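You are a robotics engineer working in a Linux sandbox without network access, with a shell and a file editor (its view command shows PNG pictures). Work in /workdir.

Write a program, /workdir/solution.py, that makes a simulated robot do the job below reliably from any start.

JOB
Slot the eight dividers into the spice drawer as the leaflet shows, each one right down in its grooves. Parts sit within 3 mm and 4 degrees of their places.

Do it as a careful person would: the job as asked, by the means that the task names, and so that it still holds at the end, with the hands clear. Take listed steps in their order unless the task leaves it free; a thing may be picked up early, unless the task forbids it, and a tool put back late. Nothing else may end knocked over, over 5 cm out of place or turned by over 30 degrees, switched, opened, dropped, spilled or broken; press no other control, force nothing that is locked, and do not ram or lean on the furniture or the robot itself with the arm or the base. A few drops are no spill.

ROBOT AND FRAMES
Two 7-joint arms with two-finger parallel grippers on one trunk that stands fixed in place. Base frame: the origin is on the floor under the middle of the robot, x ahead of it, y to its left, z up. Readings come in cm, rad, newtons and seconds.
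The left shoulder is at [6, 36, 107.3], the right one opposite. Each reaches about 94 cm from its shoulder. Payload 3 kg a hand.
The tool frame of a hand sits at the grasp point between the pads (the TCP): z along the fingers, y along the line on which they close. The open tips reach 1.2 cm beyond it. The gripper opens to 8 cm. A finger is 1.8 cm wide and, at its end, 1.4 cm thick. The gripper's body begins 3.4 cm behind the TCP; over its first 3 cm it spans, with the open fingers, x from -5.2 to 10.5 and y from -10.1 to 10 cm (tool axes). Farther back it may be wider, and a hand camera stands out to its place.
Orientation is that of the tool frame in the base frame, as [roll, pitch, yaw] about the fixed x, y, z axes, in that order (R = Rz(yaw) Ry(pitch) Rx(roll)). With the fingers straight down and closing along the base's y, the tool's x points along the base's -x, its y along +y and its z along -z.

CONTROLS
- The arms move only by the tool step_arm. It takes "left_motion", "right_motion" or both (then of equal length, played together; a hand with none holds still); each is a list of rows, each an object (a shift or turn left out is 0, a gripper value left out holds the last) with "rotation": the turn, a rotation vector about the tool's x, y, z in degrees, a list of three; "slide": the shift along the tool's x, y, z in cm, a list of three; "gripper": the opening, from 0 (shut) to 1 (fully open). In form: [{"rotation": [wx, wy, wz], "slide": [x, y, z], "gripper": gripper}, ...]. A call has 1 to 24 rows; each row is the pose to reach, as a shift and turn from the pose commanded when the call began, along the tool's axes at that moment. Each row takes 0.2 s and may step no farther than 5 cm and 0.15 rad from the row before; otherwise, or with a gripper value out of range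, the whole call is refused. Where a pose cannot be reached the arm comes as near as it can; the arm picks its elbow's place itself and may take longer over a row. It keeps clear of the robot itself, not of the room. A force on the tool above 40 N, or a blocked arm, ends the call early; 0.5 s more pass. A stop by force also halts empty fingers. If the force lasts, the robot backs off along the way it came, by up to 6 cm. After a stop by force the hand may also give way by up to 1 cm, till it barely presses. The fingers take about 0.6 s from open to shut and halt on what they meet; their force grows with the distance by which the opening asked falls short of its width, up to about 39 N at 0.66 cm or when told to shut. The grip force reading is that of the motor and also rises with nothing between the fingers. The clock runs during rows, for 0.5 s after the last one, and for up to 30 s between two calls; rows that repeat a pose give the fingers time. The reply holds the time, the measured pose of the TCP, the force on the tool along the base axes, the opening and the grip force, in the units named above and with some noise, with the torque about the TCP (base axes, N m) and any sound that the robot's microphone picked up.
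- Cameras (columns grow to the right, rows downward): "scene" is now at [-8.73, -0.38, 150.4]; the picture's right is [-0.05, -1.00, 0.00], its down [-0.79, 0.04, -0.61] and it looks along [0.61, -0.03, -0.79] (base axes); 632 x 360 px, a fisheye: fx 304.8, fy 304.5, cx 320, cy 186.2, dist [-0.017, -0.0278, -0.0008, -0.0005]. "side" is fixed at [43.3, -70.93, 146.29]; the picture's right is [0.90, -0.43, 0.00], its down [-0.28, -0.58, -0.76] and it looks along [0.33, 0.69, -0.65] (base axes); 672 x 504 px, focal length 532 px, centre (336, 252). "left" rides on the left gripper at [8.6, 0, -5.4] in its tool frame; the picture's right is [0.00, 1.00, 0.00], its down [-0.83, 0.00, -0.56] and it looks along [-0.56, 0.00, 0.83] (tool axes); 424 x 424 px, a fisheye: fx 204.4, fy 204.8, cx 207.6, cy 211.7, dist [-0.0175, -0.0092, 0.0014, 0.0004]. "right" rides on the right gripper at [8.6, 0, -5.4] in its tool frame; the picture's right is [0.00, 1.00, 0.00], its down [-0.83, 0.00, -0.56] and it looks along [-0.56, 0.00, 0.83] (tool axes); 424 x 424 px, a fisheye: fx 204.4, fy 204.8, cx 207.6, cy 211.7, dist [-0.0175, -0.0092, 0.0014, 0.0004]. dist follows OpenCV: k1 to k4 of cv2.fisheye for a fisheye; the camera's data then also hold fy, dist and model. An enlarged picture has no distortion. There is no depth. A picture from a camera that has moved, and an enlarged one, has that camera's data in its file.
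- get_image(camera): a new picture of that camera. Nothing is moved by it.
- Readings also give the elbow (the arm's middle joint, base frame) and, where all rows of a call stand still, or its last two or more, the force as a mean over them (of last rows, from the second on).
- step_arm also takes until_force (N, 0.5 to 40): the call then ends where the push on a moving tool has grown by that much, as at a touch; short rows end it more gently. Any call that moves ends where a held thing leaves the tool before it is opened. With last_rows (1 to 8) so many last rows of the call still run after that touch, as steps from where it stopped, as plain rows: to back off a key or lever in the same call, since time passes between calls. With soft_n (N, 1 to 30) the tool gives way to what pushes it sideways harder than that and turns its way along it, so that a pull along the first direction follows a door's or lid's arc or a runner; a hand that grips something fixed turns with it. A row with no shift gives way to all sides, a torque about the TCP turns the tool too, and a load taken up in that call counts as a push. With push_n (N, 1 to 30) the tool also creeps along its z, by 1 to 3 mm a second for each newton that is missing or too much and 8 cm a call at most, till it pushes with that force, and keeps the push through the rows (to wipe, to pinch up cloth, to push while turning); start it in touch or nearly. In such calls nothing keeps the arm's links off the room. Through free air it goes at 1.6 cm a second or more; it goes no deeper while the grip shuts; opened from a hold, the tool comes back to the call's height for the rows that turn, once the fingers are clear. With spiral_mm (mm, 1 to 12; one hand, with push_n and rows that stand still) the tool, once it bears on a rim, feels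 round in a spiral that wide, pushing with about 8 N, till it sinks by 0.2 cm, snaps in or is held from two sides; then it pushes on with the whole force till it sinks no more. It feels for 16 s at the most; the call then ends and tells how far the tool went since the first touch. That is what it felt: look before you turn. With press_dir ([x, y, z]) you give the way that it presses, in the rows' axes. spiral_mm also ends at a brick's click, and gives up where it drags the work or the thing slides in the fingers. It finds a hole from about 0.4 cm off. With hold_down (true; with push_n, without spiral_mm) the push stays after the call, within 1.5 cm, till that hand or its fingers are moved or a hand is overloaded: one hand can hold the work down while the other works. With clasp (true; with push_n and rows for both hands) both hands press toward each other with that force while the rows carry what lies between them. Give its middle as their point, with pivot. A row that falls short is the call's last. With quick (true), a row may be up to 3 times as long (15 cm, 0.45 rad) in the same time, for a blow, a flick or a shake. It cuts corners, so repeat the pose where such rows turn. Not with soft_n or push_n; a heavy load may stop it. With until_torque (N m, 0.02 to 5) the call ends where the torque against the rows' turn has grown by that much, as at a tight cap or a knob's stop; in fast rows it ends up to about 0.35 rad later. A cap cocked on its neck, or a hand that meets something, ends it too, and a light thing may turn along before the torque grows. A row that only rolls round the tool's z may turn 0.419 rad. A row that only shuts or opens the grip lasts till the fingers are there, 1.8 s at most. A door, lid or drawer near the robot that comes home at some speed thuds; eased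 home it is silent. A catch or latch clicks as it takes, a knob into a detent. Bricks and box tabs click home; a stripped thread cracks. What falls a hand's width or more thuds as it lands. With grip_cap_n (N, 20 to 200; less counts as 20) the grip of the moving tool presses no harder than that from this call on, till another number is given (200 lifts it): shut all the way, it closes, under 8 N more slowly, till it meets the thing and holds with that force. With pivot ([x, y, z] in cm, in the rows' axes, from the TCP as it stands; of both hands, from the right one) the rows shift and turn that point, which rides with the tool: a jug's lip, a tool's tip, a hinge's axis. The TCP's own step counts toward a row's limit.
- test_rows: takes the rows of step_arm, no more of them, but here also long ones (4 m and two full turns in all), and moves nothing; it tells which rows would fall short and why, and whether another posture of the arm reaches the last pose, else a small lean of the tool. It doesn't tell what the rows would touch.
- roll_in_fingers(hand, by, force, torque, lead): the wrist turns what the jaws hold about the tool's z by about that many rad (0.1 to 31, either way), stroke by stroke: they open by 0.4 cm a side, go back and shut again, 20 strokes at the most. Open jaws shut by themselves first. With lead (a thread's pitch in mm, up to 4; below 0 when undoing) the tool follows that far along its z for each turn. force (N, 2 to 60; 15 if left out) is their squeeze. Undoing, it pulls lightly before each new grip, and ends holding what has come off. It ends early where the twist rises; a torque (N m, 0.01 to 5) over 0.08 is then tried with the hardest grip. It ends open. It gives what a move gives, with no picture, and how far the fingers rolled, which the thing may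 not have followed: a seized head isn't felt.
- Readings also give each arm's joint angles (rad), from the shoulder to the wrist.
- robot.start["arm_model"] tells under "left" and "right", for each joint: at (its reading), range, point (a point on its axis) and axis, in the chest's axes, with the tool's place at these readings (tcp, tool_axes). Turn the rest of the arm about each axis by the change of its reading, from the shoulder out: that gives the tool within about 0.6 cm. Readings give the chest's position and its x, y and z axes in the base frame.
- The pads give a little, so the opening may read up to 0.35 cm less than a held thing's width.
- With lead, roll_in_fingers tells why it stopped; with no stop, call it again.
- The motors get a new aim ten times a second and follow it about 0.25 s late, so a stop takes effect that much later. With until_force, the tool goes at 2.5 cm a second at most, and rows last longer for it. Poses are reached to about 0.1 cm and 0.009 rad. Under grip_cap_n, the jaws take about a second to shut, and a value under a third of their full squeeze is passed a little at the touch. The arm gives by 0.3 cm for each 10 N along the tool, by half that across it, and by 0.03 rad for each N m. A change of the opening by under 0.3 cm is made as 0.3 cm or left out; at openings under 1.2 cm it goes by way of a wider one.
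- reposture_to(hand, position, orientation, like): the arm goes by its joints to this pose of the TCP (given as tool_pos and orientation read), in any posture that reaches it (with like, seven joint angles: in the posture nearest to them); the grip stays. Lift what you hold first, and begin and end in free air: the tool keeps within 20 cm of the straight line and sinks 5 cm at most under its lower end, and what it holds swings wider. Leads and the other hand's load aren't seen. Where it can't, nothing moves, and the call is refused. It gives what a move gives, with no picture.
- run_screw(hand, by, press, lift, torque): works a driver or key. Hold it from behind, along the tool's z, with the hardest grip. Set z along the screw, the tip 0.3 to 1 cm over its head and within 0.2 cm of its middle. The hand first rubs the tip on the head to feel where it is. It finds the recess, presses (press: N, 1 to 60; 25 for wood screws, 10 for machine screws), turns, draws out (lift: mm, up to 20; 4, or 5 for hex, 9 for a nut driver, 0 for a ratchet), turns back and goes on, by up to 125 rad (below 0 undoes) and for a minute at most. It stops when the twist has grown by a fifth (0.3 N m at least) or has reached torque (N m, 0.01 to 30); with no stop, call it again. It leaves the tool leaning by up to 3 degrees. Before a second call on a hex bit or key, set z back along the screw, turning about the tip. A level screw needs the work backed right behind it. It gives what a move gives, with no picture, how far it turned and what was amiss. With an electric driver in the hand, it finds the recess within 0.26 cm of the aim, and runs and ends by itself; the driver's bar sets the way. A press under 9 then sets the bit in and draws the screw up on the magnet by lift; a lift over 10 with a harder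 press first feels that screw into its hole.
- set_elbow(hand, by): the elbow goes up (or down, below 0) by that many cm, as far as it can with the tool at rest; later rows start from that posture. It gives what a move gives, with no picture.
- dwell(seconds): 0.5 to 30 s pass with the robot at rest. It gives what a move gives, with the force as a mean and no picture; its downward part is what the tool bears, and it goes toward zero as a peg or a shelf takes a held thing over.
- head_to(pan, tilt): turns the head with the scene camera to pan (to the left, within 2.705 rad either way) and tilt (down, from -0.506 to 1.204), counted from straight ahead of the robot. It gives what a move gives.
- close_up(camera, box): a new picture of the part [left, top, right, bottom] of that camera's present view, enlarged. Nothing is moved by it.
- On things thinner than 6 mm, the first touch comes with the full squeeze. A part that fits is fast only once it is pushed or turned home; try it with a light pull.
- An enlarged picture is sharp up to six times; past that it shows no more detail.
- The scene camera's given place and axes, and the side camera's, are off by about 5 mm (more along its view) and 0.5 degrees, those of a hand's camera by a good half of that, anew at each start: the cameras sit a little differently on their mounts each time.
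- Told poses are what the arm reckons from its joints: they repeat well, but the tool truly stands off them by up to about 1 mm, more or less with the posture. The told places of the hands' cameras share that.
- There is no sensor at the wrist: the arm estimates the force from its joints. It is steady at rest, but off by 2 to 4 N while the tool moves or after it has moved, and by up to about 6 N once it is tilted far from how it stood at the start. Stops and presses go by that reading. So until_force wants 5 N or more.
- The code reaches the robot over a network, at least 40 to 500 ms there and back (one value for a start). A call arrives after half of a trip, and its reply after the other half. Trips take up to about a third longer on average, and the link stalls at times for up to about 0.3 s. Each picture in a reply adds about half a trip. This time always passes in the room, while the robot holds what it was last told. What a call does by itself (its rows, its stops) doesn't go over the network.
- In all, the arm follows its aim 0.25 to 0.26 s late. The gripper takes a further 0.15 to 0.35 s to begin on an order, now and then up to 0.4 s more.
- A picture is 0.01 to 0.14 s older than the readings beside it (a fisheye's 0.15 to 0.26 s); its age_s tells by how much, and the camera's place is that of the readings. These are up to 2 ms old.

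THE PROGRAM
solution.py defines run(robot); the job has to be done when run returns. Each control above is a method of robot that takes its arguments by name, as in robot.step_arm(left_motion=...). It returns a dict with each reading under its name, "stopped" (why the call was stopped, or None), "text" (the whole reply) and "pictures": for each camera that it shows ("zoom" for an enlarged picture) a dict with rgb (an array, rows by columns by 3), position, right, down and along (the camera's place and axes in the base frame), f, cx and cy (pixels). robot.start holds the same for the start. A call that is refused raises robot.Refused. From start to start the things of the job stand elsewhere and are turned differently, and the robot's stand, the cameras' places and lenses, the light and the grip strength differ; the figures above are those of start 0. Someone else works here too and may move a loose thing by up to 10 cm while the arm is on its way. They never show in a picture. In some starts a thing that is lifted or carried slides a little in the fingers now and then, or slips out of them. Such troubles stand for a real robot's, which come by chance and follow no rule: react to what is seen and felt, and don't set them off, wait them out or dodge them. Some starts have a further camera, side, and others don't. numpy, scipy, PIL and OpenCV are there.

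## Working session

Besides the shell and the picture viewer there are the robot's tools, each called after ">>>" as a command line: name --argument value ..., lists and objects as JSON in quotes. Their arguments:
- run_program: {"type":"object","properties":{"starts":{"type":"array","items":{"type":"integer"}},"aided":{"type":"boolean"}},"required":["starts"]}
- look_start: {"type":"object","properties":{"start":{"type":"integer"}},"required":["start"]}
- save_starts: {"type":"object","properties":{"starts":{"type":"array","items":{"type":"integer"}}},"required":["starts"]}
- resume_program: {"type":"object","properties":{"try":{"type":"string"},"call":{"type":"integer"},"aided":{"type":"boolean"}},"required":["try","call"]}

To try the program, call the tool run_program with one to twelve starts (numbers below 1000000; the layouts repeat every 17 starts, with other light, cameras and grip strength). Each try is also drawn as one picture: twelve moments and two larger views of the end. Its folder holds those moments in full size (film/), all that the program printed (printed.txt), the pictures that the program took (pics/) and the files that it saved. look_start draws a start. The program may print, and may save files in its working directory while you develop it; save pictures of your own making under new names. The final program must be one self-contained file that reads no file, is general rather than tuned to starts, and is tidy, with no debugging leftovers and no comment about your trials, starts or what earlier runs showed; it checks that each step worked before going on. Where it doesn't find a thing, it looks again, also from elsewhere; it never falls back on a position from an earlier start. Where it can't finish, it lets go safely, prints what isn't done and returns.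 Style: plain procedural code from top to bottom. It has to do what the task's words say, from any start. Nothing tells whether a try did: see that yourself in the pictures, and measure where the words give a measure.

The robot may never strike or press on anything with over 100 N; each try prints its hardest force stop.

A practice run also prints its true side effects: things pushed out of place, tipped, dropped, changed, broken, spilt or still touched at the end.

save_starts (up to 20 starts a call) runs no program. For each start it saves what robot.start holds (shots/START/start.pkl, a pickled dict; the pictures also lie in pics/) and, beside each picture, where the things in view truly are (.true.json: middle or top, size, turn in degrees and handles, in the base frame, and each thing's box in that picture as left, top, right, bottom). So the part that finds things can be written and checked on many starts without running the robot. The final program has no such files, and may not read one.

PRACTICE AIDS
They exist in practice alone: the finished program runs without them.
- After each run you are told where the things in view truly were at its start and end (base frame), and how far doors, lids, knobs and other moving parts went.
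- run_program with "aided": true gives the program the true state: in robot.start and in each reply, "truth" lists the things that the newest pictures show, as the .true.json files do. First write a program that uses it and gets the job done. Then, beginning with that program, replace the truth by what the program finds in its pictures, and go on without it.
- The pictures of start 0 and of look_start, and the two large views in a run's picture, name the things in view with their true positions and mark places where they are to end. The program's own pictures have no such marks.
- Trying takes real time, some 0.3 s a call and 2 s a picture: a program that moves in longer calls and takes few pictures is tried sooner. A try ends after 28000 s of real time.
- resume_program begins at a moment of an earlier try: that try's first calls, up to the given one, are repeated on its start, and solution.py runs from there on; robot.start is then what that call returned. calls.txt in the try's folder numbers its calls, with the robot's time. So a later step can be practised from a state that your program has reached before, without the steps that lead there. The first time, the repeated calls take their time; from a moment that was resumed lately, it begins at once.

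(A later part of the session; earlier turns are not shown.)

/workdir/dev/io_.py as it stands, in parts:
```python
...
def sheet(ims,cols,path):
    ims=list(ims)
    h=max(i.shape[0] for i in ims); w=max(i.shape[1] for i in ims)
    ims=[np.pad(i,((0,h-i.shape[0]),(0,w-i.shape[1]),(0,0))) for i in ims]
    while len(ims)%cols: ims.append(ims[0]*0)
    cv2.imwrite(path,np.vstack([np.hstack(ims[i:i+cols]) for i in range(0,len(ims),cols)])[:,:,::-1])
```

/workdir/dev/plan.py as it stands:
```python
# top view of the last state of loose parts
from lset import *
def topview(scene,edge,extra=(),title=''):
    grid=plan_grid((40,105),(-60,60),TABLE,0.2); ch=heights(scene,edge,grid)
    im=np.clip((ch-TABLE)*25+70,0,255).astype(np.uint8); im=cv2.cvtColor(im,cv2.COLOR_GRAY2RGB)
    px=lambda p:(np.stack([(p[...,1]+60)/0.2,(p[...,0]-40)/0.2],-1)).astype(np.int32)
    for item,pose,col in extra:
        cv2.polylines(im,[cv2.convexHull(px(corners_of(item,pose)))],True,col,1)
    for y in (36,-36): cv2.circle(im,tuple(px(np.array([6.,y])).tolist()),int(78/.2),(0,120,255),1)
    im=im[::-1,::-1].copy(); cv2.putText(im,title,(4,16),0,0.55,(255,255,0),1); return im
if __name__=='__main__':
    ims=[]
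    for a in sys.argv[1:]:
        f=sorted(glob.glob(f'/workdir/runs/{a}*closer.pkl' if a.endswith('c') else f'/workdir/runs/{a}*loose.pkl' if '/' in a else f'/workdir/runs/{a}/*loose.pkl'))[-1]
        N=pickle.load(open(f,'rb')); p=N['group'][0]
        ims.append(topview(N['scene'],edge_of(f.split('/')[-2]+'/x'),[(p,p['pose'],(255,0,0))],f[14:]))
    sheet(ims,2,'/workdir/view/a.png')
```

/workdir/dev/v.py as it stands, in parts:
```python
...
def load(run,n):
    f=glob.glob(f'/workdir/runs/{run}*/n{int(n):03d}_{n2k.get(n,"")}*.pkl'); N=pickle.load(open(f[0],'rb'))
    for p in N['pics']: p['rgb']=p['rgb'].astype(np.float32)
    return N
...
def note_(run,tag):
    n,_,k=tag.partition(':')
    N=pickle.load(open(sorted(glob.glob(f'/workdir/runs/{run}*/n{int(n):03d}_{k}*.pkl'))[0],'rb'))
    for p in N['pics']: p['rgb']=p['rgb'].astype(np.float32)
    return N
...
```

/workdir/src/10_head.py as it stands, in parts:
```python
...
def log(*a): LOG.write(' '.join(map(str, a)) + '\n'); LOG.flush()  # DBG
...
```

>>> run_program --starts '[6,3,4,7,10,12,15,8]' --aided true

```text
start 6: the program ran to its end; ended at 1076 s after 478 calls; force stops 0; side effects: none; picture: runs/026_start6/film.png
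truly, at the start (base frame, cm): spice drawer middle [84.4, 1.6, 77.4], turned -80.0 degrees; long divider middle [80.8, 40.7, 77.4], turned -2.0 degrees; long divider middle [80.5, 31.7, 77.4], turned -2.0 degrees; cross divider middle [77.7, -25.7, 77.4], turned 9.0 degrees; cross divider middle [78.4, -30.2, 77.4], turned 9.0 degrees; cross divider middle [79.0, -34.6, 77.4], turned 9.0 degrees; cross divider middle [79.7, -39.1, 77.4], turned 9.0 degrees; short divider middle [80.6, 36.2, 77.4], turned -2.0 degrees; short divider middle [80.3, 27.2, 77.4], turned -2.0 degrees; strip stand middle [80.6, 34.0, 75.2], turned -92.0 degrees; strip stand middle [78.7, -32.4, 75.2], turned -81.0 degrees
truly, at the end (base frame, cm): spice drawer middle [71.0, 3.9, 77.4], turned -89.0 degrees; long divider middle [76.7, 3.9, 77.3], turned -89.0 degrees; long divider middle [69.1, 3.8, 77.3], turned -89.0 degrees; cross divider middle [72.7, 15.1, 77.3], turned -179.0 degrees; cross divider middle [72.8, 9.5, 77.3], turned 1.0 degrees; cross divider middle [75.9, -15.6, 76.5], turned -2.0 degrees; cross divider middle [72.9, 3.9, 77.3], turned 1.0 degrees; short divider middle [80.6, 36.1, 77.4], turned -2.0 degrees; short divider middle [80.3, 27.1, 77.4], turned -2.0 degrees; strip stand middle [78.7, -32.2, 75.2], turned -81.0 degrees

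start 3: the program ran to its end; ended at 832 s after 448 calls; force stops 0; side effects: none; picture: runs/026_start3/film.png
truly, at the start (base frame, cm): spice drawer middle [75.1, 6.3, 77.4], turned -90.0 degrees; long divider middle [78.2, 47.9, 77.4], turned -11.0 degrees; long divider middle [76.5, 39.1, 77.4], turned -11.0 degrees; cross divider middle [75.9, -20.1, 77.4], turned -10.0 degrees; cross divider middle [75.2, -24.6, 77.4], turned -10.0 degrees; cross divider middle [74.4, -29.0, 77.4], turned -10.0 degrees; cross divider middle [73.7, -33.4, 77.4], turned -10.0 degrees; short divider middle [77.4, 43.5, 77.4], turned -11.0 degrees; short divider middle [75.7, 34.7, 77.4], turned -11.0 degrees; strip stand middle [74.8, -26.8, 75.2], turned -100.0 degrees
truly, at the end (base frame, cm): spice drawer middle [73.7, 6.3, 77.4], turned -90.0 degrees; long divider middle [79.4, 6.3, 77.3], turned -90.0 degrees; long divider middle [71.8, 6.2, 77.3], turned -90.0 degrees; cross divider middle [75.5, 17.5, 77.3], turned 0.0 degrees; cross divider middle [75.5, 11.9, 77.3], turned 1.0 degrees; cross divider middle [75.5, 6.3, 77.3], turned 0.0 degrees; cross divider middle [75.6, -4.9, 77.3], turned 0.0 degrees; short divider middle [68.8, 0.6, 77.3], turned -180.0 degrees; short divider middle [82.5, 0.8, 77.3], turned 0.0 degrees; strip stand middle [77.1, 41.4, 75.2], turned -101.0 degrees; strip stand middle [74.6, -28.0, 75.2], turned -99.0 degrees

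start 4: the program ran to its end; ended at 823 s after 375 calls; force stops 0; side effects: none; picture: runs/026_start4/film.png
truly, at the start (base frame, cm): spice drawer middle [74.0, 3.4, 77.4], turned -87.0 degrees; long divider middle [85.2, 42.3, 77.4], turned 3.0 degrees; long divider middle [85.7, 33.3, 77.4], turned 3.0 degrees; cross divider middle [82.6, -28.0, 77.4], turned 24.0 degrees; cross divider middle [84.5, -32.1, 77.4], turned 24.0 degrees; cross divider middle [86.3, -36.2, 77.4], turned 24.0 degrees; cross divider middle [88.1, -40.3, 77.4], turned 24.0 degrees; short divider middle [85.4, 37.8, 77.4], turned 3.0 degrees; short divider middle [85.9, 28.8, 77.4], turned 3.0 degrees; strip stand middle [85.4, -34.1, 75.2], turned -66.0 degrees; strip stand middle [85.5, 35.6, 75.2], turned -87.0 degrees
truly, at the end (base frame, cm): spice drawer middle [66.4, 3.3, 77.4], turned -87.0 degrees; long divider middle [72.1, 3.7, 77.3], turned -87.0 degrees; long divider middle [64.5, 3.2, 77.3], turned -87.0 degrees; cross divider middle [67.7, 14.6, 77.3], turned 3.0 degrees; cross divider middle [68.0, 9.1, 77.3], turned 3.0 degrees; cross divider middle [68.3, 3.5, 77.3], turned 3.0 degrees; cross divider middle [69.0, -7.7, 77.3], turned 3.0 degrees; short divider middle [75.6, -1.7, 77.3], turned 3.0 degrees; short divider middle [94.0, 9.9, 76.5], turned 164.0 degrees

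start 7: the program ran to its end; ended at 1504 s after 577 calls; force stops 0; side effects: none; picture: runs/026_start7/film.png
truly, at the start (base frame, cm): spice drawer middle [79.4, 7.1, 77.4], turned -78.0 degrees; long divider middle [80.3, 50.3, 77.4], turned -2.0 degrees; long divider middle [80.0, 41.3, 77.4], turned -2.0 degrees; cross divider middle [82.5, -22.4, 77.4], turned 5.0 degrees; cross divider middle [82.9, -26.8, 77.4], turned 5.0 degrees; cross divider middle [83.3, -31.3, 77.4], turned 5.0 degrees; cross divider middle [83.7, -35.8, 77.4], turned 5.0 degrees; short divider middle [80.2, 45.8, 77.4], turned -2.0 degrees; short divider middle [79.9, 36.8, 77.4], turned -2.0 degrees; strip stand middle [80.1, 43.5, 75.2], turned -92.0 degrees
truly, at the end (base frame, cm): spice drawer middle [68.9, 0.8, 77.4], turned -68.0 degrees; long divider middle [74.1, 3.0, 77.3], turned -68.0 degrees; long divider middle [67.1, 0.2, 77.3], turned -68.0 degrees; cross divider middle [66.5, 12.0, 77.3], turned 22.0 degrees; cross divider middle [68.6, 6.8, 77.3], turned 22.0 degrees; cross divider middle [70.6, 1.6, 77.3], turned -158.0 degrees; cross divider middle [74.7, -8.9, 77.3], turned -158.0 degrees; short divider middle [80.2, 45.8, 77.4], turned -2.0 degrees; short divider middle [87.0, 24.2, 74.3], turned 170.0 degrees; strip stand middle [80.1, 43.6, 75.2], turned -92.0 degrees

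start 10: the program ran to its end; ended at 1211 s after 632 calls; force stops 0; side effects: none; picture: runs/026_start10/film.png
truly, at the start (base frame, cm): spice drawer middle [77.4, 3.8, 77.4], turned -86.0 degrees; long divider middle [76.8, 45.2, 77.4], turned 21.0 degrees; long divider middle [80.0, 36.8, 77.4], turned 21.0 degrees; cross divider middle [84.7, -27.6, 77.4], turned 0.0 degrees; cross divider middle [84.7, -32.1, 77.4], turned 0.0 degrees; cross divider middle [84.7, -36.6, 77.4], turned 0.0 degrees; cross divider middle [84.7, -41.1, 77.4], turned 0.0 degrees; short divider middle [78.4, 41.0, 77.4], turned 21.0 degrees; short divider middle [81.6, 32.6, 77.4], turned 21.0 degrees; strip stand middle [79.2, 38.9, 75.2], turned -69.0 degrees
truly, at the end (base frame, cm): spice drawer middle [75.5, 3.5, 77.4], turned -87.0 degrees; long divider middle [81.2, 3.9, 77.3], turned 93.0 degrees; long divider middle [73.6, 3.4, 77.3], turned 93.0 degrees; cross divider middle [76.7, 14.8, 77.3], turned 3.0 degrees; cross divider middle [77.0, 9.2, 77.3], turned -177.0 degrees; cross divider middle [77.4, 3.6, 77.3], turned 3.0 degrees; cross divider middle [78.0, -7.5, 77.3], turned -177.0 degrees; short divider middle [70.8, -2.3, 77.3], turned -177.0 degrees; short divider middle [84.6, -1.6, 77.3], turned 3.0 degrees; strip stand middle [79.2, 39.0, 75.2], turned -69.0 degrees

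start 12: the program ran to its end; ended at 1238 s after 554 calls; force stops 0; side effects: none; picture: runs/026_start12/film.png
truly, at the start (base frame, cm): spice drawer middle [79.7, 10.9, 77.4], turned -91.0 degrees; long divider middle [81.7, 49.0, 77.4], turned 11.0 degrees; long divider middle [83.5, 40.1, 77.4], turned 11.0 degrees; cross divider middle [82.3, -16.5, 77.4], turned -22.0 degrees; cross divider middle [80.7, -20.7, 77.4], turned -22.0 degrees; cross divider middle [79.0, -24.9, 77.4], turned -22.0 degrees; cross divider middle [77.3, -29.1, 77.4], turned -22.0 degrees; short divider middle [82.6, 44.6, 77.4], turned 11.0 degrees; short divider middle [84.3, 35.7, 77.4], turned 11.0 degrees; strip stand middle [83.0, 42.4, 75.2], turned -79.0 degrees
truly, at the end (base frame, cm): spice drawer middle [66.0, 9.8, 77.4], turned -86.0 degrees; long divider middle [71.7, 10.2, 77.3], turned -86.0 degrees; long divider middle [64.1, 9.7, 77.3], turned -86.0 degrees; cross divider middle [67.1, 21.1, 77.3], turned -176.0 degrees; cross divider middle [67.5, 15.5, 77.3], turned -176.0 degrees; cross divider middle [67.9, 10.0, 77.3], turned -176.0 degrees; cross divider middle [68.7, -1.2, 77.3], turned 4.0 degrees; short divider middle [75.2, 4.8, 77.3], turned 4.0 degrees; short divider middle [95.3, 23.2, 76.5], turned 179.0 degrees

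start 15: the program ran to its end; ended at 626 s after 232 calls; force stops 0; side effects: none; picture: runs/026_start15/film.png
truly, at the start (base frame, cm): spice drawer middle [80.3, -5.1, 77.4], turned -169.0 degrees; long divider middle [77.8, 33.0, 77.4], turned 13.0 degrees; long divider middle [79.8, 24.2, 77.4], turned 13.0 degrees; cross divider middle [77.2, -33.3, 77.4], turned -19.0 degrees; cross divider middle [75.7, -37.5, 77.4], turned -19.0 degrees; cross divider middle [74.2, -41.7, 77.4], turned -19.0 degrees; cross divider middle [72.7, -46.0, 77.4], turned -19.0 degrees; short divider middle [78.8, 28.6, 77.4], turned 13.0 degrees; short divider middle [80.8, 19.8, 77.4], turned 13.0 degrees; strip stand middle [79.3, 26.4, 75.2], turned -77.0 degrees; strip stand middle [74.9, -39.6, 75.2], turned -109.0 degrees
truly, at the end (base frame, cm): spice drawer middle [80.9, -12.9, 77.4], turned 174.0 degrees; long divider middle [75.7, 29.2, 77.1], turned 13.0 degrees; long divider middle [81.2, -11.0, 77.3], turned 174.0 degrees; cross divider middle [77.2, -33.3, 77.4], turned -19.0 degrees; cross divider middle [75.7, -37.5, 77.4], turned -19.0 degrees; cross divider middle [74.2, -41.7, 77.4], turned -19.0 degrees; cross divider middle [72.7, -46.0, 77.4], turned -19.0 degrees; short divider middle [78.8, 28.4, 77.4], turned 13.0 degrees; short divider middle [80.8, 19.8, 77.4], turned 13.0 degrees; strip stand middle [74.9, -39.6, 75.2], turned -109.0 degrees

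start 8: the program ran to its end; ended at 1202 s after 524 calls; force stops 1, the hardest at 61 N; side effects: none; picture: runs/026_start8/film.png
truly, at the start (base frame, cm): spice drawer middle [73.9, 8.2, 77.4], turned -89.0 degrees; long divider middle [76.1, 49.9, 77.4], turned 3.0 degrees; long divider middle [76.5, 40.9, 77.4], turned 3.0 degrees; cross divider middle [75.8, -22.6, 77.4], turned 11.0 degrees; cross divider middle [76.7, -27.0, 77.4], turned 11.0 degrees; cross divider middle [77.6, -31.4, 77.4], turned 11.0 degrees; cross divider middle [78.4, -35.8, 77.4], turned 11.0 degrees; short divider middle [76.3, 45.4, 77.4], turned 3.0 degrees; short divider middle [76.7, 36.4, 77.4], turned 3.0 degrees; strip stand middle [76.4, 43.2, 75.2], turned -87.0 degrees; strip stand middle [77.1, -29.2, 75.2], turned -79.0 degrees
truly, at the end (base frame, cm): spice drawer middle [73.0, 7.3, 77.4], turned -88.0 degrees; long divider middle [78.8, 7.5, 77.3], turned -88.0 degrees; long divider middle [71.2, 7.3, 77.3], turned 92.0 degrees; cross divider middle [74.6, 18.6, 77.3], turned 2.0 degrees; cross divider middle [74.8, 13.0, 77.3], turned 2.0 degrees; cross divider middle [75.0, 7.4, 77.3], turned 2.0 degrees; cross divider middle [75.3, -3.8, 77.3], turned -178.0 degrees; short divider middle [68.2, 1.5, 77.3], turned -178.0 degrees; short divider middle [82.0, 2.1, 77.3], turned 2.0 degrees; strip stand middle [76.4, 43.2, 75.2], turned -87.0 degrees; strip stand middle [77.4, -30.4, 75.2], turned -78.0 degrees
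```

```bash
cd /workdir/dev && python3 drops.py 026 | cut -c1-620
```

```text
== 026_start10
   long | !of the fingers L0.9 [79.5, 36.7, 77.4 y21.0 t0] W39,39 c0.87 S0.0 S0.03
   cross | D(74.60 -15.87 L1.7 [81.5, -16.7, 74.3 y-1.0 t90] W0,0 G9 | !fallen cross divider L1.52 [63.5, -23.8, 74.3 y9.0 t90] W244,200 c0.89 m0.79 S0.0 S0.02
   cross UNWIND | D(74.45 -20.54 L1.7 [80.2, -21.5, 74.3 y3.0 t90] W0,0 G14 | !fallen cross divider L1.66 [63.7, -23.4, 74.3 y13.0 t90] W165,165 c0.9 m0.78 S0.0 UNWIND S0.12
   cross UNWIND | D(76.10 -29.24 L0.95 [83.8, -33.5, 77.4 y-2.0 t0] W78,78 c0.84 | !of the fingers L1.05 [83.3, -33.4, 77.4 y-3.0 t0] W81,81 c0.87 S0.0 S0.06
   cross | !it had been | !of the fingers L0.97 [84.4, -39.8, 77.4 y-3.0 t0] W105,105 c0.9 | !of the fingers L0.9 [84.4, -39.7, 77.4 y-3.0 t0] W105,105 c0.91 | D(71.88 -29.52 L1.62 [81.5, -29.0, 76.8 y-11.0 t90] W456,200 c0.88 m0.75 S0.0 S0.07
   short | D(75.85 8.45 L1.47 [76.4, 13.3, 80.2 y-12.0 t81] W28,12 c0.86 m0.73 S0.0 S0.13
   short | D(75.75 35.33 L1.64 [76.9, 34.5, 76.8 y49.0 t90] W36,10 c0.85 m0.83 S0.0 S0.09 | All eight dividers are down in
== 026_start12
   cross | D(68.60 4.68 L1.7 [77.3, -1.9, 80.2 y-9.0 t90] W443,200 c0.79 m0.88 S0.0 S0.05
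   cross UNWIND | D(71.06 -7.82 L1.24 [79.2, -10.7, 75.6 y-1.0 t125] W0,0 G3 | !fallen cross divider L1.42 [75.2, -10.0, 75.0 y7.0 t95] W0,0 G4 | !fallen cross divider L1.47 [63.4, -12.8, 74.7 y14.0 t91] W88,88 c0.82 m0.8 S0.0 S0.07
   cross | D(67.08 -5.36 L1.38 [75.4, -9.3, 75.8 y5.0 t49] W0,0 G2 | !fallen cross divider L1.46 [64.2, -11.5, 74.3 y8.0 t90] W40,40 c0.87 m0.71 S0.0 S0.06
   cross | D(69.49 -23.20 L0.96 [76.5, -28.9, 77.4 y-13.0 t0] W169,169 c0.89 S0.0 S0.05
   short | D(78.72 16.81 L0.86 [95.3, 23.2, 76.5 y179.0 t180] W0,0 R8.0,8.0 S0.0 S0.13
   short L0.81 [95.3, 23.2, 76.5 y179.0 t180] W0,0 R8.0,8.0 | !not be taken L1.02 [111.3, 13.0, 87.3 y-89.0 t0] W0,0 R8.0,8.0 | !not be taken L0.78 W0,0 R8.0,8.0 | !not be taken L0.97 W0,0 R8.0,8.0 | !not be taken L0.78 W0,0 R8.0,8.0 | !not be taken L0.9 W0,0 R8.0,8.0 | !not be taken L0.85 W0,0 R8.0,8.0 | !not be taken L0.86 W0,0 R8.0,8.0 | !not be taken L0.85 W0,0 R8.0,8.0 | !not be taken L0.8 W0,0 R8.0,8.0 | !not be taken L0.85 W0,0 R8.0,8.0 | !not be taken | Stopped: the fallen short divi
== 026_start15
   long | D(69.82 2.16 L0.84 [75.0, 9.2, 76.4 y-3.0 t20] W0,0 R-0.8,4.6 | !fallen long divider L1.66 [75.0, 9.1, 74.3 y-8.0 t90] W12,12 c0.94 m0.73 S0.0 S0.08
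   long | D(64.56 20.61 L1.06 [75.7, 29.2, 77.1 y13.0 t148] W0,0 R8.0,8.0 | !not be taken L1.24 W0,0 R8.0,8.0 | !not be taken L1.25 W0,0 R8.0,8.0 | !not be taken L1.19 W0,0 R8.0,8.0 | !not be taken L1.28 W0,0 R8.0,8.0 | !not be taken L1.24 W0,0 R8.0,8.0 | !not be taken L1.23 W0,0 R8.0,8.0 | !not be taken L1.23 W0,0 R8.0,8.0 | !not be taken L1.24 W0,0 R8.0,8.0 | !not be taken L1.26 W0,0 R8.0,8.0 | !not be taken | Stopped: the fallen long divid
== 026_start3
   cross | !of the fingers L0.96 [74.4, -24.7, 77.4 y-9.0 t0] W104,104 c0.89 | !the measured one) L1.72 [72.5, -15.6, 79.0 y-42.0 t77] W755,200 c0.89 m0.85 S0.0 S0.07
   cross | !it should stand L0.82 [73.5, -34.6, 77.4 y-9.0 t8] W190,190 c0.84 S0.0 S0.09
   short | D(75.45 12.75 L0.6 [76.0, 19.6, 78.4 y91.0 t90] W43,43 c0.71 m0.64 S0.0 S0.12
   short UNWIND | D(74.31 35.29 L1.56 [71.6, 35.3, 76.8 y-39.0 t90] W61,23 c0.84 m0.82 S0.0 UNWIND S0.14 | All eight dividers are down in
== 026_start4
   short | D(78.59 7.26 L0.69 [94.0, 9.9, 76.5 y164.0 t180] W0,0 R8.0,8.0 S0.0 S0.08
   short L0.64 [94.0, 9.9, 76.5 y164.0 t180] W0,0 R8.0,8.0 | !not be taken L0.71 W0,0 R8.0,8.0 | !not be taken L0.69 W0,0 R8.0,8.0 | !not be taken L0.69 W0,0 R8.0,8.0 | !not be taken L0.74 W0,0 R8.0,8.0 | !not be taken L0.69 W0,0 R8.0,8.0 | !not be taken L0.7 W0,0 R8.0,8.0 | !not be taken L0.65 W0,0 R8.0,8.0 | !not be taken L0.68 W0,0 R8.0,8.0 | !not be taken L0.72 W0,0 R8.0,8.0 | !not be taken L0.68 W0,0 R8.0,8.0 | !not be taken | Stopped: the fallen short divi
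== 026_start6
   long | D(72.17 15.77 L1.74 [73.5, 15.8, 80.3 y-45.0 t90] W326,200 c0.84 m0.75 S0.0 S0.11
   long | D(73.24 34.81 L1.64 [79.1, 39.9, 76.8 y-2.0 t90] W475,200 c0.89 m0.76 S0.0 S0.05
   cross UNWIND | D(69.38 -5.76 L1.71 [75.4, -11.2, 80.3 y22.0 t90] W663,200 c0.82 m0.82 S0.0 S0.05
   cross | D(68.84 -4.24 L1.6 [74.1, -7.9, 80.2 y7.0 t90] W326,200 c0.84 m0.81 S0.0 S0.02
   cross UNWIND | D(68.97 -7.46 L0.74 [75.9, -15.6, 76.5 y-2.0 t0] W0,0 R-0.7,-0.2 S0.0 S0.06
   cross L0.93 [75.9, -15.6, 76.5 y-2.0 t0] W0,0 R-0.4,0.1 | !not be taken L0.9 W0,0 R-0.2,0.3 | !not be taken L0.88 W0,0 R-0.3,0.2 | !not be taken L0.93 W0,0 R-0.2,0.2 | !not be taken L0.9 W0,0 R-0.3,0.2 | !not be taken L0.91 W0,0 R-0.3,0.2 | !not be taken L0.93 W0,0 R-0.3,0.2 | !not be taken L0.93 W0,0 R-0.2,0.3 | !not be taken L0.93 W0,0 R-0.3,0.2 | !not be taken L0.94 W0,0 R-0.3,0.2 | !not be taken L0.9 W0,0 R-0.3,0.2 | !not be taken | Stopped: the fallen cross divi
== 026_start7
   cross | D(71.31 -13.12 L1.11 [80.2, -16.8, 76.5 y5.0 t0] W23,23 c0.92 | !of the fingers L1.05 [79.4, -16.6, 76.5 y5.0 t0] W26,26 c0.92 S0.0 S0.06
   cross | D(71.65 -11.62 L0.97 [79.5, -16.9, 76.5 y6.0 t0] W63,63 c0.84 S0.0 S0.06
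   cross | D(70.54 -11.91 L1.68 [75.7, -12.3, 74.3 y9.0 t90] W0,0 G5 | !fallen cross divider L1.72 [64.1, -18.0, 74.3 y9.0 t90] W111,111 c0.79 m0.67 S0.0 UNWIND S0.12
   cross | D(71.32 -17.92 L1.71 [78.0, -21.9, 76.8 y18.0 t90] W685,200 c0.87 m0.69 S0.0 S0.12
   short | !of the fingers L0.99 [80.1, 36.8, 77.4 y-1.0 t0] W41,41 c0.9 | !of the fingers L0.95 [78.6, 36.9, 77.4 y-2.0 t0] W31,31 c0.89 | D(77.88 22.33 L1.56 [94.0, 26.0, 74.3 y171.0 t90] W0,0 G1 | !fallen short divider L1.68 [93.1, 26.1, 74.3 y171.0 t90] W0,0 G1 | !fallen short divider L1.71 [92.5, 26.5, 74.3 y169.0 t90] W0,0 G2 | !fallen short divider L1.68 [92.1, 26.7, 74.3 y169.0 t90] W1,1 c0.92 | !of the fingers L1.62 [92.2, 26.8, 74.3 y169.0 t90] W1,1 c0.94 | !round the divider L1.51 [87.4, 23.8, 74.3 y170.0 t90] W0,0 W4,2 W4,2 W0,0 W2,1 W0,0 W0,0 W1,1 W1,0 W0,0 W0,0 W0,0 W0,0 W0,0 W0,0 W0,0 W0,0 R3.4,5.2
== 026_start8
   cross | D(65.92 -10.13 L0.8 [74.5, -14.9, 76.5 y4.0 t0] W81,81 c0.93 S0.0 S0.09
   cross | D(67.38 -21.37 L1.36 [75.2, -18.3, 74.3 y10.0 t90] W0,0 G11 | !fallen cross divider L1.37 [64.8, -21.1, 74.3 y19.0 t90] W40,40 c0.86 m0.85 S0.0 S0.1
   short | D(75.33 15.39 L0.94 [75.8, 20.1, 80.2 y-8.0 t91] W21,6 c0.88 m0.71 S0.0 S0.12
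   short | D(71.26 30.91 L1.35 [61.9, 27.3, 74.3 y-171.0 t90] W0,0 W0,0 W0,0 W12,0 W0,0 W0,0 W0,0 W0,0 W0,0 W0,0 W0,0 W0,0 W0,0 W0,0 R-1.1,6.8 | !fallen short divider L1.28 W48,24 c0.88 | !on the divider L1.27 [65.5, 20.8, 74.3 y-174.0 t90] W0,0 G6 | !fallen short divider L1.17 [65.1, 24.3, 74.3 y-175.0 t90] W0,0 G16 | !fallen short divider L1.23 [65.3, 28.1, 74.3 y-176.0 t90] W60,24 c0.84 m0.66 S0.0 S0.05 | All eight dividers are down in
```

```bash
cd /workdir/runs && python3 - <<'E'
import glob,re
n=0; runs=0
for f in sorted(glob.glob('0[012][0-9]_*/log.txt')):
    L=open(f).read().split('\n'); kind='?'; runs+=1
    for i,l in enumerate(L):
        if l.startswith('====='): kind=l.split("'")[1] if "'" in l else '?'
        if l.startswith('  move') and 'held thing left' in l and not any('DROPPED' in x for x in L[i:i+6]):
            v=[float(x) for x in re.findall(r'-?\d+\.\d*(?:e[+-]\d+)?',l)]
            err=v[6:9]
            nxt=next((x for x in L[i:i+120] if x.startswith('loose')),'')
            tr=re.findall(r"\[\((.*?)\)\]",nxt)
            if abs(err[0])+abs(err[1])>1: print(f[:-8],kind,'left to go',[round(e) for e in err],tr)
            else: n+=1
print(n,'in lifts',runs,'runs')
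E
cat ../dev/slips.py | head -30
```

```text
013_start28 long left to go [19, 8, 0] []
013_start29 long left to go [3, 0, 0] []
018_start7 cross left to go [-4, -29, 0] ['[78.3, -17.0, 74.3], 2.0, 90']
019_start2 cross left to go [-1, -3, 5] ['[76.7, -12.7, 74.7], 15.0, 102']
022_start13 cross left to go [2, 4, 2] ['[72.5, -9.4, 80.3], 6.0, 90']
022_start2 cross left to go [-15, -35, 0] ['[76.1, -17.6, 77.4], 15.0, 0']
025_start2 long left to go [-8, -25, 16] ['[60.9, 14.7, 80.5], -88.0, 11']
025_start24 cross left to go [-4, -32, 0] ['[82.0, -24.3, 76.8], 5.0, 90']
025_start24 cross left to go [7, 14, 4] ['[78.9, -12.5, 74.3], 2.0, 90']
025_start9 cross left to go [-5, -20, 0] ['[73.6, -12.9, 76.5], -4.0, 0']
026_start3 cross left to go [-12, -27, 0] ['[72.5, -15.6, 79.0], -42.0, 77']
44 in lifts 106 runs
import sys,glob,re
n=0;runs=0
for f in sorted(sum([glob.glob(f'/workdir/runs/{a}*/log.txt') for a in sys.argv[1:]],[])):
    L=open(f).read().replace('np.float64','').split('\n'); kind='';out=[]; runs+=1; lifts=0
    for i,l in enumerate(L):
        if l.startswith('====='): kind=l.split("'")[1]
        if l.startswith('  grip') and 0.4<float(l.split()[2])<0.8 or l.startswith('  grip') and 4.7<float(l.split()[2])<5.1: lifts+=1; g=i
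        if 'left the tool' in l or 'left the too' in l:
            if any('DROPPED' in x for x in L[i:i+3]): continue
            m=re.search(r'\((\S+) (\S+) (\S+) \|.*err \[([^\]]*)\].*row (\d+)',l)
            nxt=next((x for x in L[i:i+60] if x.startswith('loose')),'')
            t=re.search(r'\[\(\[([^\]]*)\], (\S+), (\d+)',nxt)
            out.append('%s mv%d row%s err%.0f -> %s'%(kind,i-g,m[5],sum(float(x)**2 for x in m[4].split()[:3])**.5,(t[1],t[3]) if t else nxt[6:45]))
    n+=lifts
    if out: print(f.split('/')[-2],lifts,*out,sep=' | ')
print(runs,n)
```

```bash
cd /workdir/dev && cat tw.py; cat td2.py | head -40; cat v.py; ls ../runs/026_start6/*loose* | head -8 | tr '\n' ' '; ls ../runs/026_start15/*loose* | head -5| tr '\n' ' '; ls ../runs/026_start12/*loose* | head -12| tr '\n' ' ';  ls ../runs/026_start4/*loose* | head -3| tr '\n' ' '; ls ../runs/026_start7/*loose* | tr '\n' ' '
```

```text
from lset import *
import sys, multiprocessing as mp
R={r[0]:r for r in pickle.load(open('/tmp/R.pkl','rb'))}
def mkjob(name,scene):
    k=[i for i,t in enumerate(scene) if t['kind']=='stand']
    return {'drawer':scene[:k[0]],'stands':[scene[k[0]:k[1]],scene[k[1]:]],'held':None,'loose':None,'home':scene[0]['pose'],'edge':edge_of(name),'shoulder':{'left':np.array([6,36,107.3]),'right':np.array([6,-36,107.3])}}
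def one(c):
    name,pics,part,scene,t=c; part['pose']=R[name][5]; job=mkjob(name,scene); slot=LEAFLET[len(job['drawer'])-1]; t0=time.time()
    w=pick_up_ways(job,part,slot,scene); dt=time.time()-t0
    s='%s %s %s t%d n=%d %.0fs'%(name,part['kind'],t['centre'],t['tilt'],len(w),dt)
    if w:
        h,g,a=w[0]; s+=' %s x%.1f w%.0f lean %.0f roll %.0f tool %.0f'%(h,g[0,3],width_of(g),np.degrees(np.arcsin(g[0,2])),np.degrees(np.arcsin(a[2,1])),np.degrees(np.arccos(-(part['pose']@g@a)[2,2])))
        if width_of(g)>1: m=meeting(job,h,g,slot); s+=' then x%.1f e%.1f'%(m[1][0,3],m[0])
    else:
        st=standing(job); less=[i for i in st if i['kind']!=part['kind']]
        s+=' | no drawer %d, no spares %d, neither %d'%tuple(len(pick_up_ways(job,part,slot,x)) for x in (st,job['drawer']+less,less))
    return s
if __name__=='__main__':
    for s in mp.Pool(2).imap(one,list(cases(sys.argv[1:],most=1))): print(s,flush=True)
from td import *
for name,pics,part,scene,t in cases(sys.argv[1:],most=1):
    if t['centre'][2]>76.2 or abs(t['tilt']-90)>45 or part['kind']!='short': continue
    part['pose']=frame(*t['centre'],t['yaw'],0,t['tilt'])@frame(z=2.5)
    job=mkjob(name,scene,part)
    for k in range(4):
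        grid,ground=ground_round(job,part,scene); poses,costs=flat_grips('short')
        room=has_room(grid,ground,part['pose']@poses,6.6)
        e=np.max([ease_of(job,h,part['pose']@poses) for h in SIDE],0)
        ways=pick_up_ways(job,part,LEAFLET[6],everything(job))
        print(name,k,centre_of(part).round(1),round(yaw_of(part['pose'])),'room',room.sum(),'reach',(e>-50).sum(),'both',(room&(e>-50)).sum(),'ways',len(ways))
        if ways: break
        w=drag_way(job,part,LEAFLET[6],scene)
        if not w: break
        part['pose']=w[3]@inv(w[2])@part['pose']
# v.py run n1 n2 ... : overlay of notes
from h import *
import sys
def load(run,n):
    f=glob.glob(f'/workdir/runs/{run}*/n{int(n):03d}_{n2k.get(n,"")}*.pkl'); N=pickle.load(open(f[0],'rb'))
    for p in N['pics']: p['rgb']=p['rgb'].astype(np.float32)
    return N
n2k={}
def note_(run,tag):
    n,_,k=tag.partition(':')
    N=pickle.load(open(sorted(glob.glob(f'/workdir/runs/{run}*/n{int(n):03d}_{k}*.pkl'))[0],'rb'))
    for p in N['pics']: p['rgb']=p['rgb'].astype(np.float32)
    return N
if __name__=='__main__':
    ims=[]
    for tag in sys.argv[2:]:
        N=note_(sys.argv[1],tag)
        for p in N['pics']: ims.append(draw(p,N.get('group',N['scene']),N['scene'],1.3))
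    sheet(ims,3,'/workdir/view/a.png')
../runs/026_start6/n022_loose.pkl ../runs/026_start6/n040_loose.pkl ../runs/026_start6/n058_loose.pkl ../runs/026_start6/n076_loose.pkl ../runs/026_start6/n094_loose.pkl ../runs/026_start6/n109_loose.pkl ../runs/026_start6/n112_loose.pkl ../runs/026_start6/n115_loose.pkl ../runs/026_start15/n022_loose.pkl ../runs/026_start15/n027_loose.pkl ../runs/026_start15/n045_loose.pkl ../runs/026_start15/n048_loose.pkl ../runs/026_start15/n051_loose.pkl ../runs/026_start12/n046_loose.pkl ../runs/026_start12/n064_loose.pkl ../runs/026_start12/n067_loose.pkl ../runs/026_start12/n070_loose.pkl ../runs/026_start12/n088_loose.pkl ../runs/026_start12/n091_loose.pkl ../runs/026_start12/n109_loose.pkl ../runs/026_start12/n126_loose.pkl ../runs/026_start12/n143_loose.pkl ../runs/026_start12/n146_loose.pkl ../runs/026_start12/n149_loose.pkl ../runs/026_start12/n152_loose.pkl ../runs/026_start4/n095_loose.pkl ../runs/026_start4/n112_loose.pkl ../runs/026_start4/n115_loose.pkl ../runs/026_start7/n046_loose.pkl ../runs/026_start7/n050_loose.pkl ../runs/026_start7/n066_loose.pkl ../runs/026_start7/n082_loose.pkl ../runs/026_start7/n085_loose.pkl ../runs/026_start7/n103_loose.pkl ../runs/026_start7/n122_loose.pkl ../runs/026_start7/n126_loose.pkl ../runs/026_start7/n130_loose.pkl ../runs/026_start7/n133_loose.pkl ../runs/026_start7/n136_loose.pkl ../runs/026_start7/n139_loose.pkl ../runs/026_start7/n143_loose.pkl ../runs/026_start7/n147_loose.pkl ../runs/026_start7/n152_loose.pkl ../runs/026_start7/n156_loose.pkl 
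```

```bash
cd /workdir/dev && export OMP_NUM_THREADS=1 && cat lset.py td.py; cat > vv.py <<'E'
from v import *
ims=[]
for a in sys.argv[1:]:
    run,tag,i=a.split(','); N=note_(run+'/',tag) if 0 else pickle.load(open(glob.glob(f'/workdir/runs/{run}/n{int(tag):03d}_loose.pkl')[0],'rb'))
    ims.append(cv2.resize(N['pics'][int(i)]['rgb'],None,fx=1.2,fy=1.2,interpolation=cv2.INTER_CUBIC))
sheet(ims,3,'/workdir/view/a.png')
E
python3 vv.py 026_start6,109,1 026_start15,45,1 026_start12,109,1 026_start4,95,1 026_start7,126,1 026_start7,152,1
```

```text
# the set of loose cases with their truth
from h import *
def cases(pats,every=False,most=2):
    fs=sorted(sum([glob.glob(f'/workdir/runs/{a}*loose.pkl' if '/' in a else f'/workdir/runs/{a}*/*loose.pkl') for a in pats],[]))
    last=None; k=0
    for f in fs:
        N=pickle.load(open(f,'rb'))
        for p in N['pics']: p['rgb']=p['rgb'].astype(np.float32)
        part=N['group'][0]; scene=N['scene']
        T=[t for p in N['pics'] for t in p['truth'] or [] if t['name'].startswith(part['kind'])]
        T=[t for t in T if all(norm(place(o['pose'],[0,0,-2.5])-t['centre'])>0.9 for o in scene if o['kind']==part['kind']) and t['centre'][2]>70]
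        if not T: continue
        t=T[0]
        k=k+1 if last is not None and norm(np.array(t['centre'])-last)<0.2 else 0
        last=np.array(t['centre'])
        if k<most: yield f.split('/')[-2]+'/'+f[-14:-10],N['pics'],part,scene,t
def judge(part,t,pose=None):
    pose=part['pose'] if pose is None else pose
    c=place(pose,[0,0,-2.5]); tilt=np.degrees(np.arccos(np.clip(pose[2,2],-1,1))); err=norm(c-t['centre'])
    dy=abs(wrapped(yaw_of(pose)+180-t['yaw']))
    near=err<0.45 and min(abs(tilt-t['tilt']),abs(180-tilt-t['tilt']))<6 and min(dy,180-dy)<6
    return near, near and abs(tilt-t['tilt'])<6 and (dy<6 or part['kind']!='short'), err, tilt
def edge_of(name):
    return [float(l.split()[1]) for l in open('/workdir/runs/'+name.split('/')[0]+'/log.txt') if l.startswith('edge')][-1]
# offline: drag planning on recorded loose cases
from plan import *
def mkjob(name,scene,part):
    k=[i for i,t in enumerate(scene) if t['kind']=='stand']
    home=true_poses(int(name.split('/')[0].split('start')[1]))[0]
    return {'drawer':scene[:k[0]],'stands':[scene[k[0]:k[1]],scene[k[1]:]],'held':None,'loose':[part],'home':home,'edge':edge_of(name),'chance':np.random.default_rng(0),'mishaps':0,'shoulder':{'left':np.array([6,36,107.3]),'right':np.array([6,-36,107.3])}}
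if __name__=='__main__':
  ims=[]
  for name,pics,part,scene,t in cases(sys.argv[1:],most=1):
    if t['centre'][2]>76.2 or abs(t['tilt']-90)>45: continue
    part['pose']=frame(*t['centre'],t['yaw'],0,t['tilt'])@frame(z=2.5)
    alt=frame(*t['centre'],t['yaw'],0,-t['tilt'])@frame(z=2.5)
    if agreement(pics,[dict(part,pose=alt)],scene+[dict(part,pose=alt)])>agreement(pics,[part],scene+[part]): part['pose']=alt
    job=mkjob(name,scene,part); t0=time.time(); p0=part['pose']
    w=drag_way(job,part,[x for x in LEAFLET if x[0]==part["kind"]][0],scene); extra=[(part,p0,(255,0,0))]; s=''
    if w:
        hand,wd,a,b=w; part['pose']=frame(*centre_of(part)[:2],0)@frame(z=74.3)@frame(yaw=yaw_of(p0),roll=90*np.sign(p0[2,1]))@frame(z=2.5); part['pose']=b@inv(a)@part['pose']
        extra+=[(part,part['pose'],(0,255,0)),(make_hand(None,wd),a,(255,255,0))]
        slot=[x for x in LEAFLET if x[0]==part['kind']][0]
        s='%s lean %.0f ways %d'%(hand,np.degrees(np.arccos(-a[2,2])),len(pick_up_ways(job,part,slot,everything(job))))
    print(name,t['centre'],t['tilt'],s,'%.1fs'%(time.time()-t0))
    ims.append(topview(scene,job['edge'],extra,name+' '+s))
  sheet(ims,3,'/workdir/view/a.png')
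```

View /workdir/view/a.png

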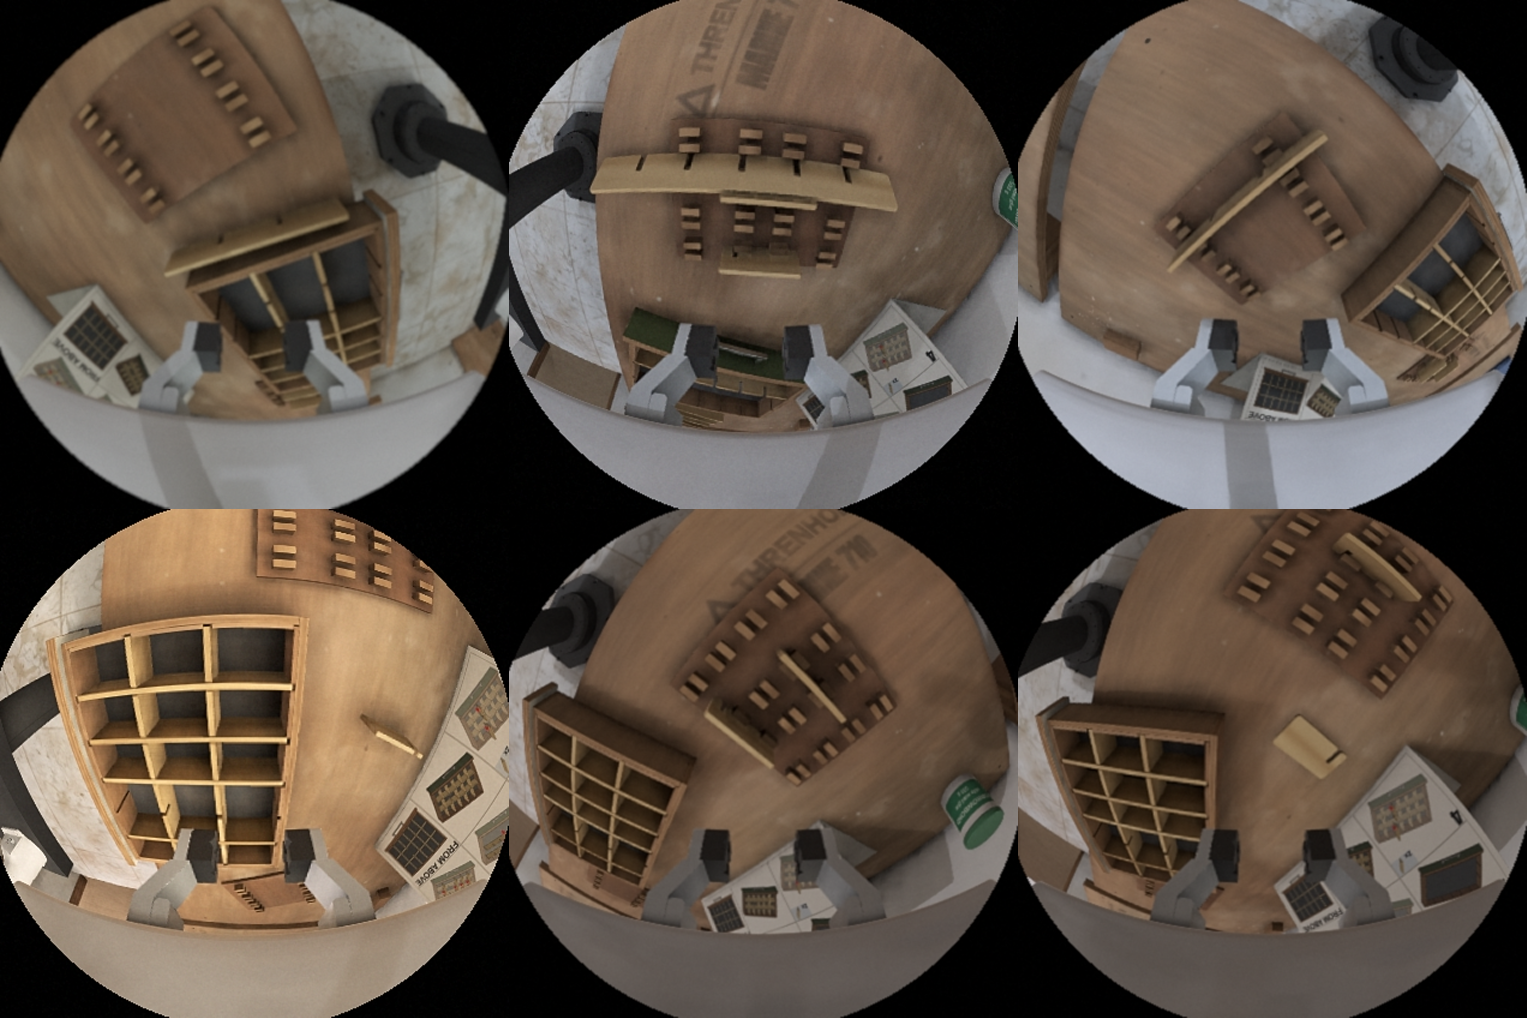

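```bash
cd /workdir/runs && grep -n -B3 "not where it had been" 026_start10/log.txt | cut -c1-200; grep -n -E "above 40|force on the tool rose|N \(limit|stopped" 026_start8/log.txt | grep -v "as much as was asked" | grep -v "held thing left" | cut -c1-420
```

```text
585-  move right (78.84 -33.56 87.90 | -1.01 0.00 0.03) err [ 0.04  0.01 -0.02  0.    0.   -0.  ] [0.4, 0.1, 0.1] [0.24, 0.04, -0.15] 2.8 0.1 J [0.  0.8 0. ] T 719.5 None 
586-  move right (52.00 -46.00 108.00 | 0.00 0.00 0.00) err [-0.11 -0.02 -0.15 -0.04  0.4  -0.16] [0.7, 0.8, -0.2] [0.15, 0.25, -0.02] 2.8 0.0 J [-0.2 -0.2 -0. ] T 722.5 None 
587-find stand (84.07 -33.43 73.85 | 87.38 0.02 0.10) 0.59
588:TROUBLE the stand was not where it had been
589:Trying again: the stand was not where it had been.
684:  move left (64.06 28.84 75.80 | -84.57 0.00 0.00) err [-3.43  0.3  -0.04  0.04 -0.   -0.14] [0.6, 0.1, 0.5] [0.05, 0.17, 0.07] 6.0 0.0 J [ 0.4  0.7 -0.3] T 982.5 stopped in row 11 (left hand): the force on the tool passed its limit at 61 N (the readings are from after the stop); the commanded pose is now the measured one 
```

```bash
cd /workdir/runs && sed -n 578,597p 026_start10/log.txt | cut -c1-200; echo; sed -n 677,686p 026_start8/log.txt | cut -c1-260; tail -n +1 026_start8/calls.txt | grep -n "98[0-9]\.[0-9]" | head -3 | cut -c1-300; ls 026_start10/*.pkl | tail -n +60 | head -20 | xargs -n1 basename | tr '\n' ' '
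```

```text
part cross 0.85 [-0.01 -0.   -0.01 -0.01 -0.41 -0.  ]
seated 0.06
===== ('cross', np.float64(11.2), 0.0, 90) 710.7
  move left (61.84 13.03 87.90 | -1.41 -0.29 0.21) err [ 0.04  0.03  0.02 -0.   -0.2  -0.  ] [1.2, -0.4, -2.1] [0.11, 0.2, 0.0] 2.8 0.0 J [ 0.4  0.4 -0. ] T 712.0 None 
  move left (52.00 46.00 108.00 | 0.00 0.00 0.00) err [-0.12  0.12  0.04  0.66  0.3   0.36] [1.0, 0.0, -1.5] [0.08, 0.17, 0.11] 2.8 0.0 J [ 0.1 -0.2 -0.3] T 715.1 None 
  move right (78.97 -33.64 86.94 | -1.17 0.01 0.05) err [ 0.13  0.08  0.14  0.03 -0.02 -0.28] [-0.7, -0.8, 0.9] [0.0, -0.14, 0.09] 2.8 0.0 J [0.  0.8 0. ] T 718.5 None 
locate stand (84.62 -33.49 74.04 | 87.64 0.02 0.07) 0.54 [ 0.5   0.05  0.04  0.12  0.04 -2.09]
  move right (78.84 -33.56 87.90 | -1.01 0.00 0.03) err [ 0.04  0.01 -0.02  0.    0.   -0.  ] [0.4, 0.1, 0.1] [0.24, 0.04, -0.15] 2.8 0.1 J [0.  0.8 0. ] T 719.5 None 
  move right (52.00 -46.00 108.00 | 0.00 0.00 0.00) err [-0.11 -0.02 -0.15 -0.04  0.4  -0.16] [0.7, 0.8, -0.2] [0.15, 0.25, -0.02] 2.8 0.0 J [-0.2 -0.2 -0. ] T 722.5 None 
find stand (84.07 -33.43 73.85 | 87.38 0.02 0.10) 0.59
TROUBLE the stand was not where it had been
Trying again: the stand was not where it had been.
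  move right (78.40 -32.91 86.86 | -2.62 0.10 -0.02) err [-0.   -0.06  0.02  0.13 -0.17  0.18] [0.3, 0.2, 0.2] [0.11, -0.06, 0.02] 2.8 0.0 J [-0.   0.8  0.1] T 730.2 None 
locate stand (84.61 -33.50 74.04 | 87.76 0.02 0.07) 0.55 [-0.05 -0.54  0.04  0.13  0.03  0.68]
   tried [0.34 0.53]
   flips [ 0.1 -0.9]
part cross 0.71 [ 0.03  0.4  -0.01 -0.11 -0.02 -0.63]
  move right (78.70 -39.59 85.04 | -2.60 0.06 -0.08) err [-0.1   0.01  0.01  0.02 -0.11  0.42] [0.4, -0.1, -0.3] [0.11, 0.04, -0.04] 2.8 0.1 J [-0.1  0.8  0.1] T 732.2 None 
locate stand (84.68 -33.47 74.01 | 87.83 -0.08 0.06) 0.71 [ 0.03 -0.07  0.01  0.11 -0.14  0.12]
  move right (78.78 -39.58 81.80 | -2.53 0.05 0.02) err [ 0.03 -0.   -0.05  0.19 -0.09 -0.56] [0.7, 0.1, 0.5] [0.15, 0.09, 0.02] 2.21 0.0 J [-0.1  0.9  0.1] T 733.8 None 

   flips [1.  0.3 0.9 0.2]
loose short 1.27 (65.56 20.84 74.38 | 5.43 0.21 -90.48) [([65.5, 20.8, 74.3], -174.0, 90)]
pick_up_way 0 0 []
drag_way (65.56 20.84 74.00 | -174.57 0.00 0.00) (64.06 28.84 74.00 | -174.57 0.00 0.00) 6
  move left (65.56 20.84 87.88 | -84.57 0.00 0.00) err [-0.04 -0.02  0.03 -0.36 -0.2  -0.14] [-1.1, 0.7, 1.7] [-0.1, -0.11, 0.07] 6.0 0.0 J [ 0.6  0.5 -0.3] T 971.4 None 
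  move left (65.56 20.84 77.08 | -84.57 0.00 0.00) err [ 0.08  0.01 -0.05 -0.36 -0.2   0.06] [-0.4, -0.5, 1.1] [0.13, -0.01, 0.02] 6.0 0.1 J [ 0.5  0.7 -0.3] T 976.5 None 
  move left (65.56 20.92 77.13 | -84.60 -0.11 0.21) err [-0.05  0.05  1.33  0.4  -0.    0.  ] [-1.2, 1.1, 9.1] [0.05, 0.06, 0.06] 6.0 0.1 J [ 0.5  0.7 -0.3] T 979.6 None 
  move left (64.06 28.84 75.80 | -84.57 0.00 0.00) err [-3.43  0.3  -0.04  0.04 -0.   -0.14] [0.6, 0.1, 0.5] [0.05, 0.17, 0.07] 6.0 0.0 J [ 0.4  0.7 -0.3] T 982.5 stopped in row 11 (left hand): the force on the tool passed its limit at 61 N (the readings are f
  move left (64.68 25.45 87.90 | -84.49 0.00 -0.02) err [ 0.07  0.04  0.03  0.   -0.2   0.2 ] [-0.1, 0.7, -1.9] [-0.07, -0.02, 0.05] 6.0 0.1 J [ 0.5  0.4 -0.3] T 985.0 None 
TROUBLE there was no room round the fallen short divider
439:439 982.5 s step_arm
440:440 985.0 s step_arm
441:441 986.3 s dwell
n083_held.pkl n083_locate.pkl n086_held.pkl n086_locate.pkl n087_locate.pkl n087_part.pkl n088_locate.pkl n088_part.pkl n089_locate.pkl n092_loose.pkl n093_closer.pkl n096_loose.pkl n097_closer.pkl n100_held.pkl n100_locate.pkl n103_held.pkl n103_locate.pkl n106_held.pkl n106_locate.pkl n107_locate.pkl 
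```

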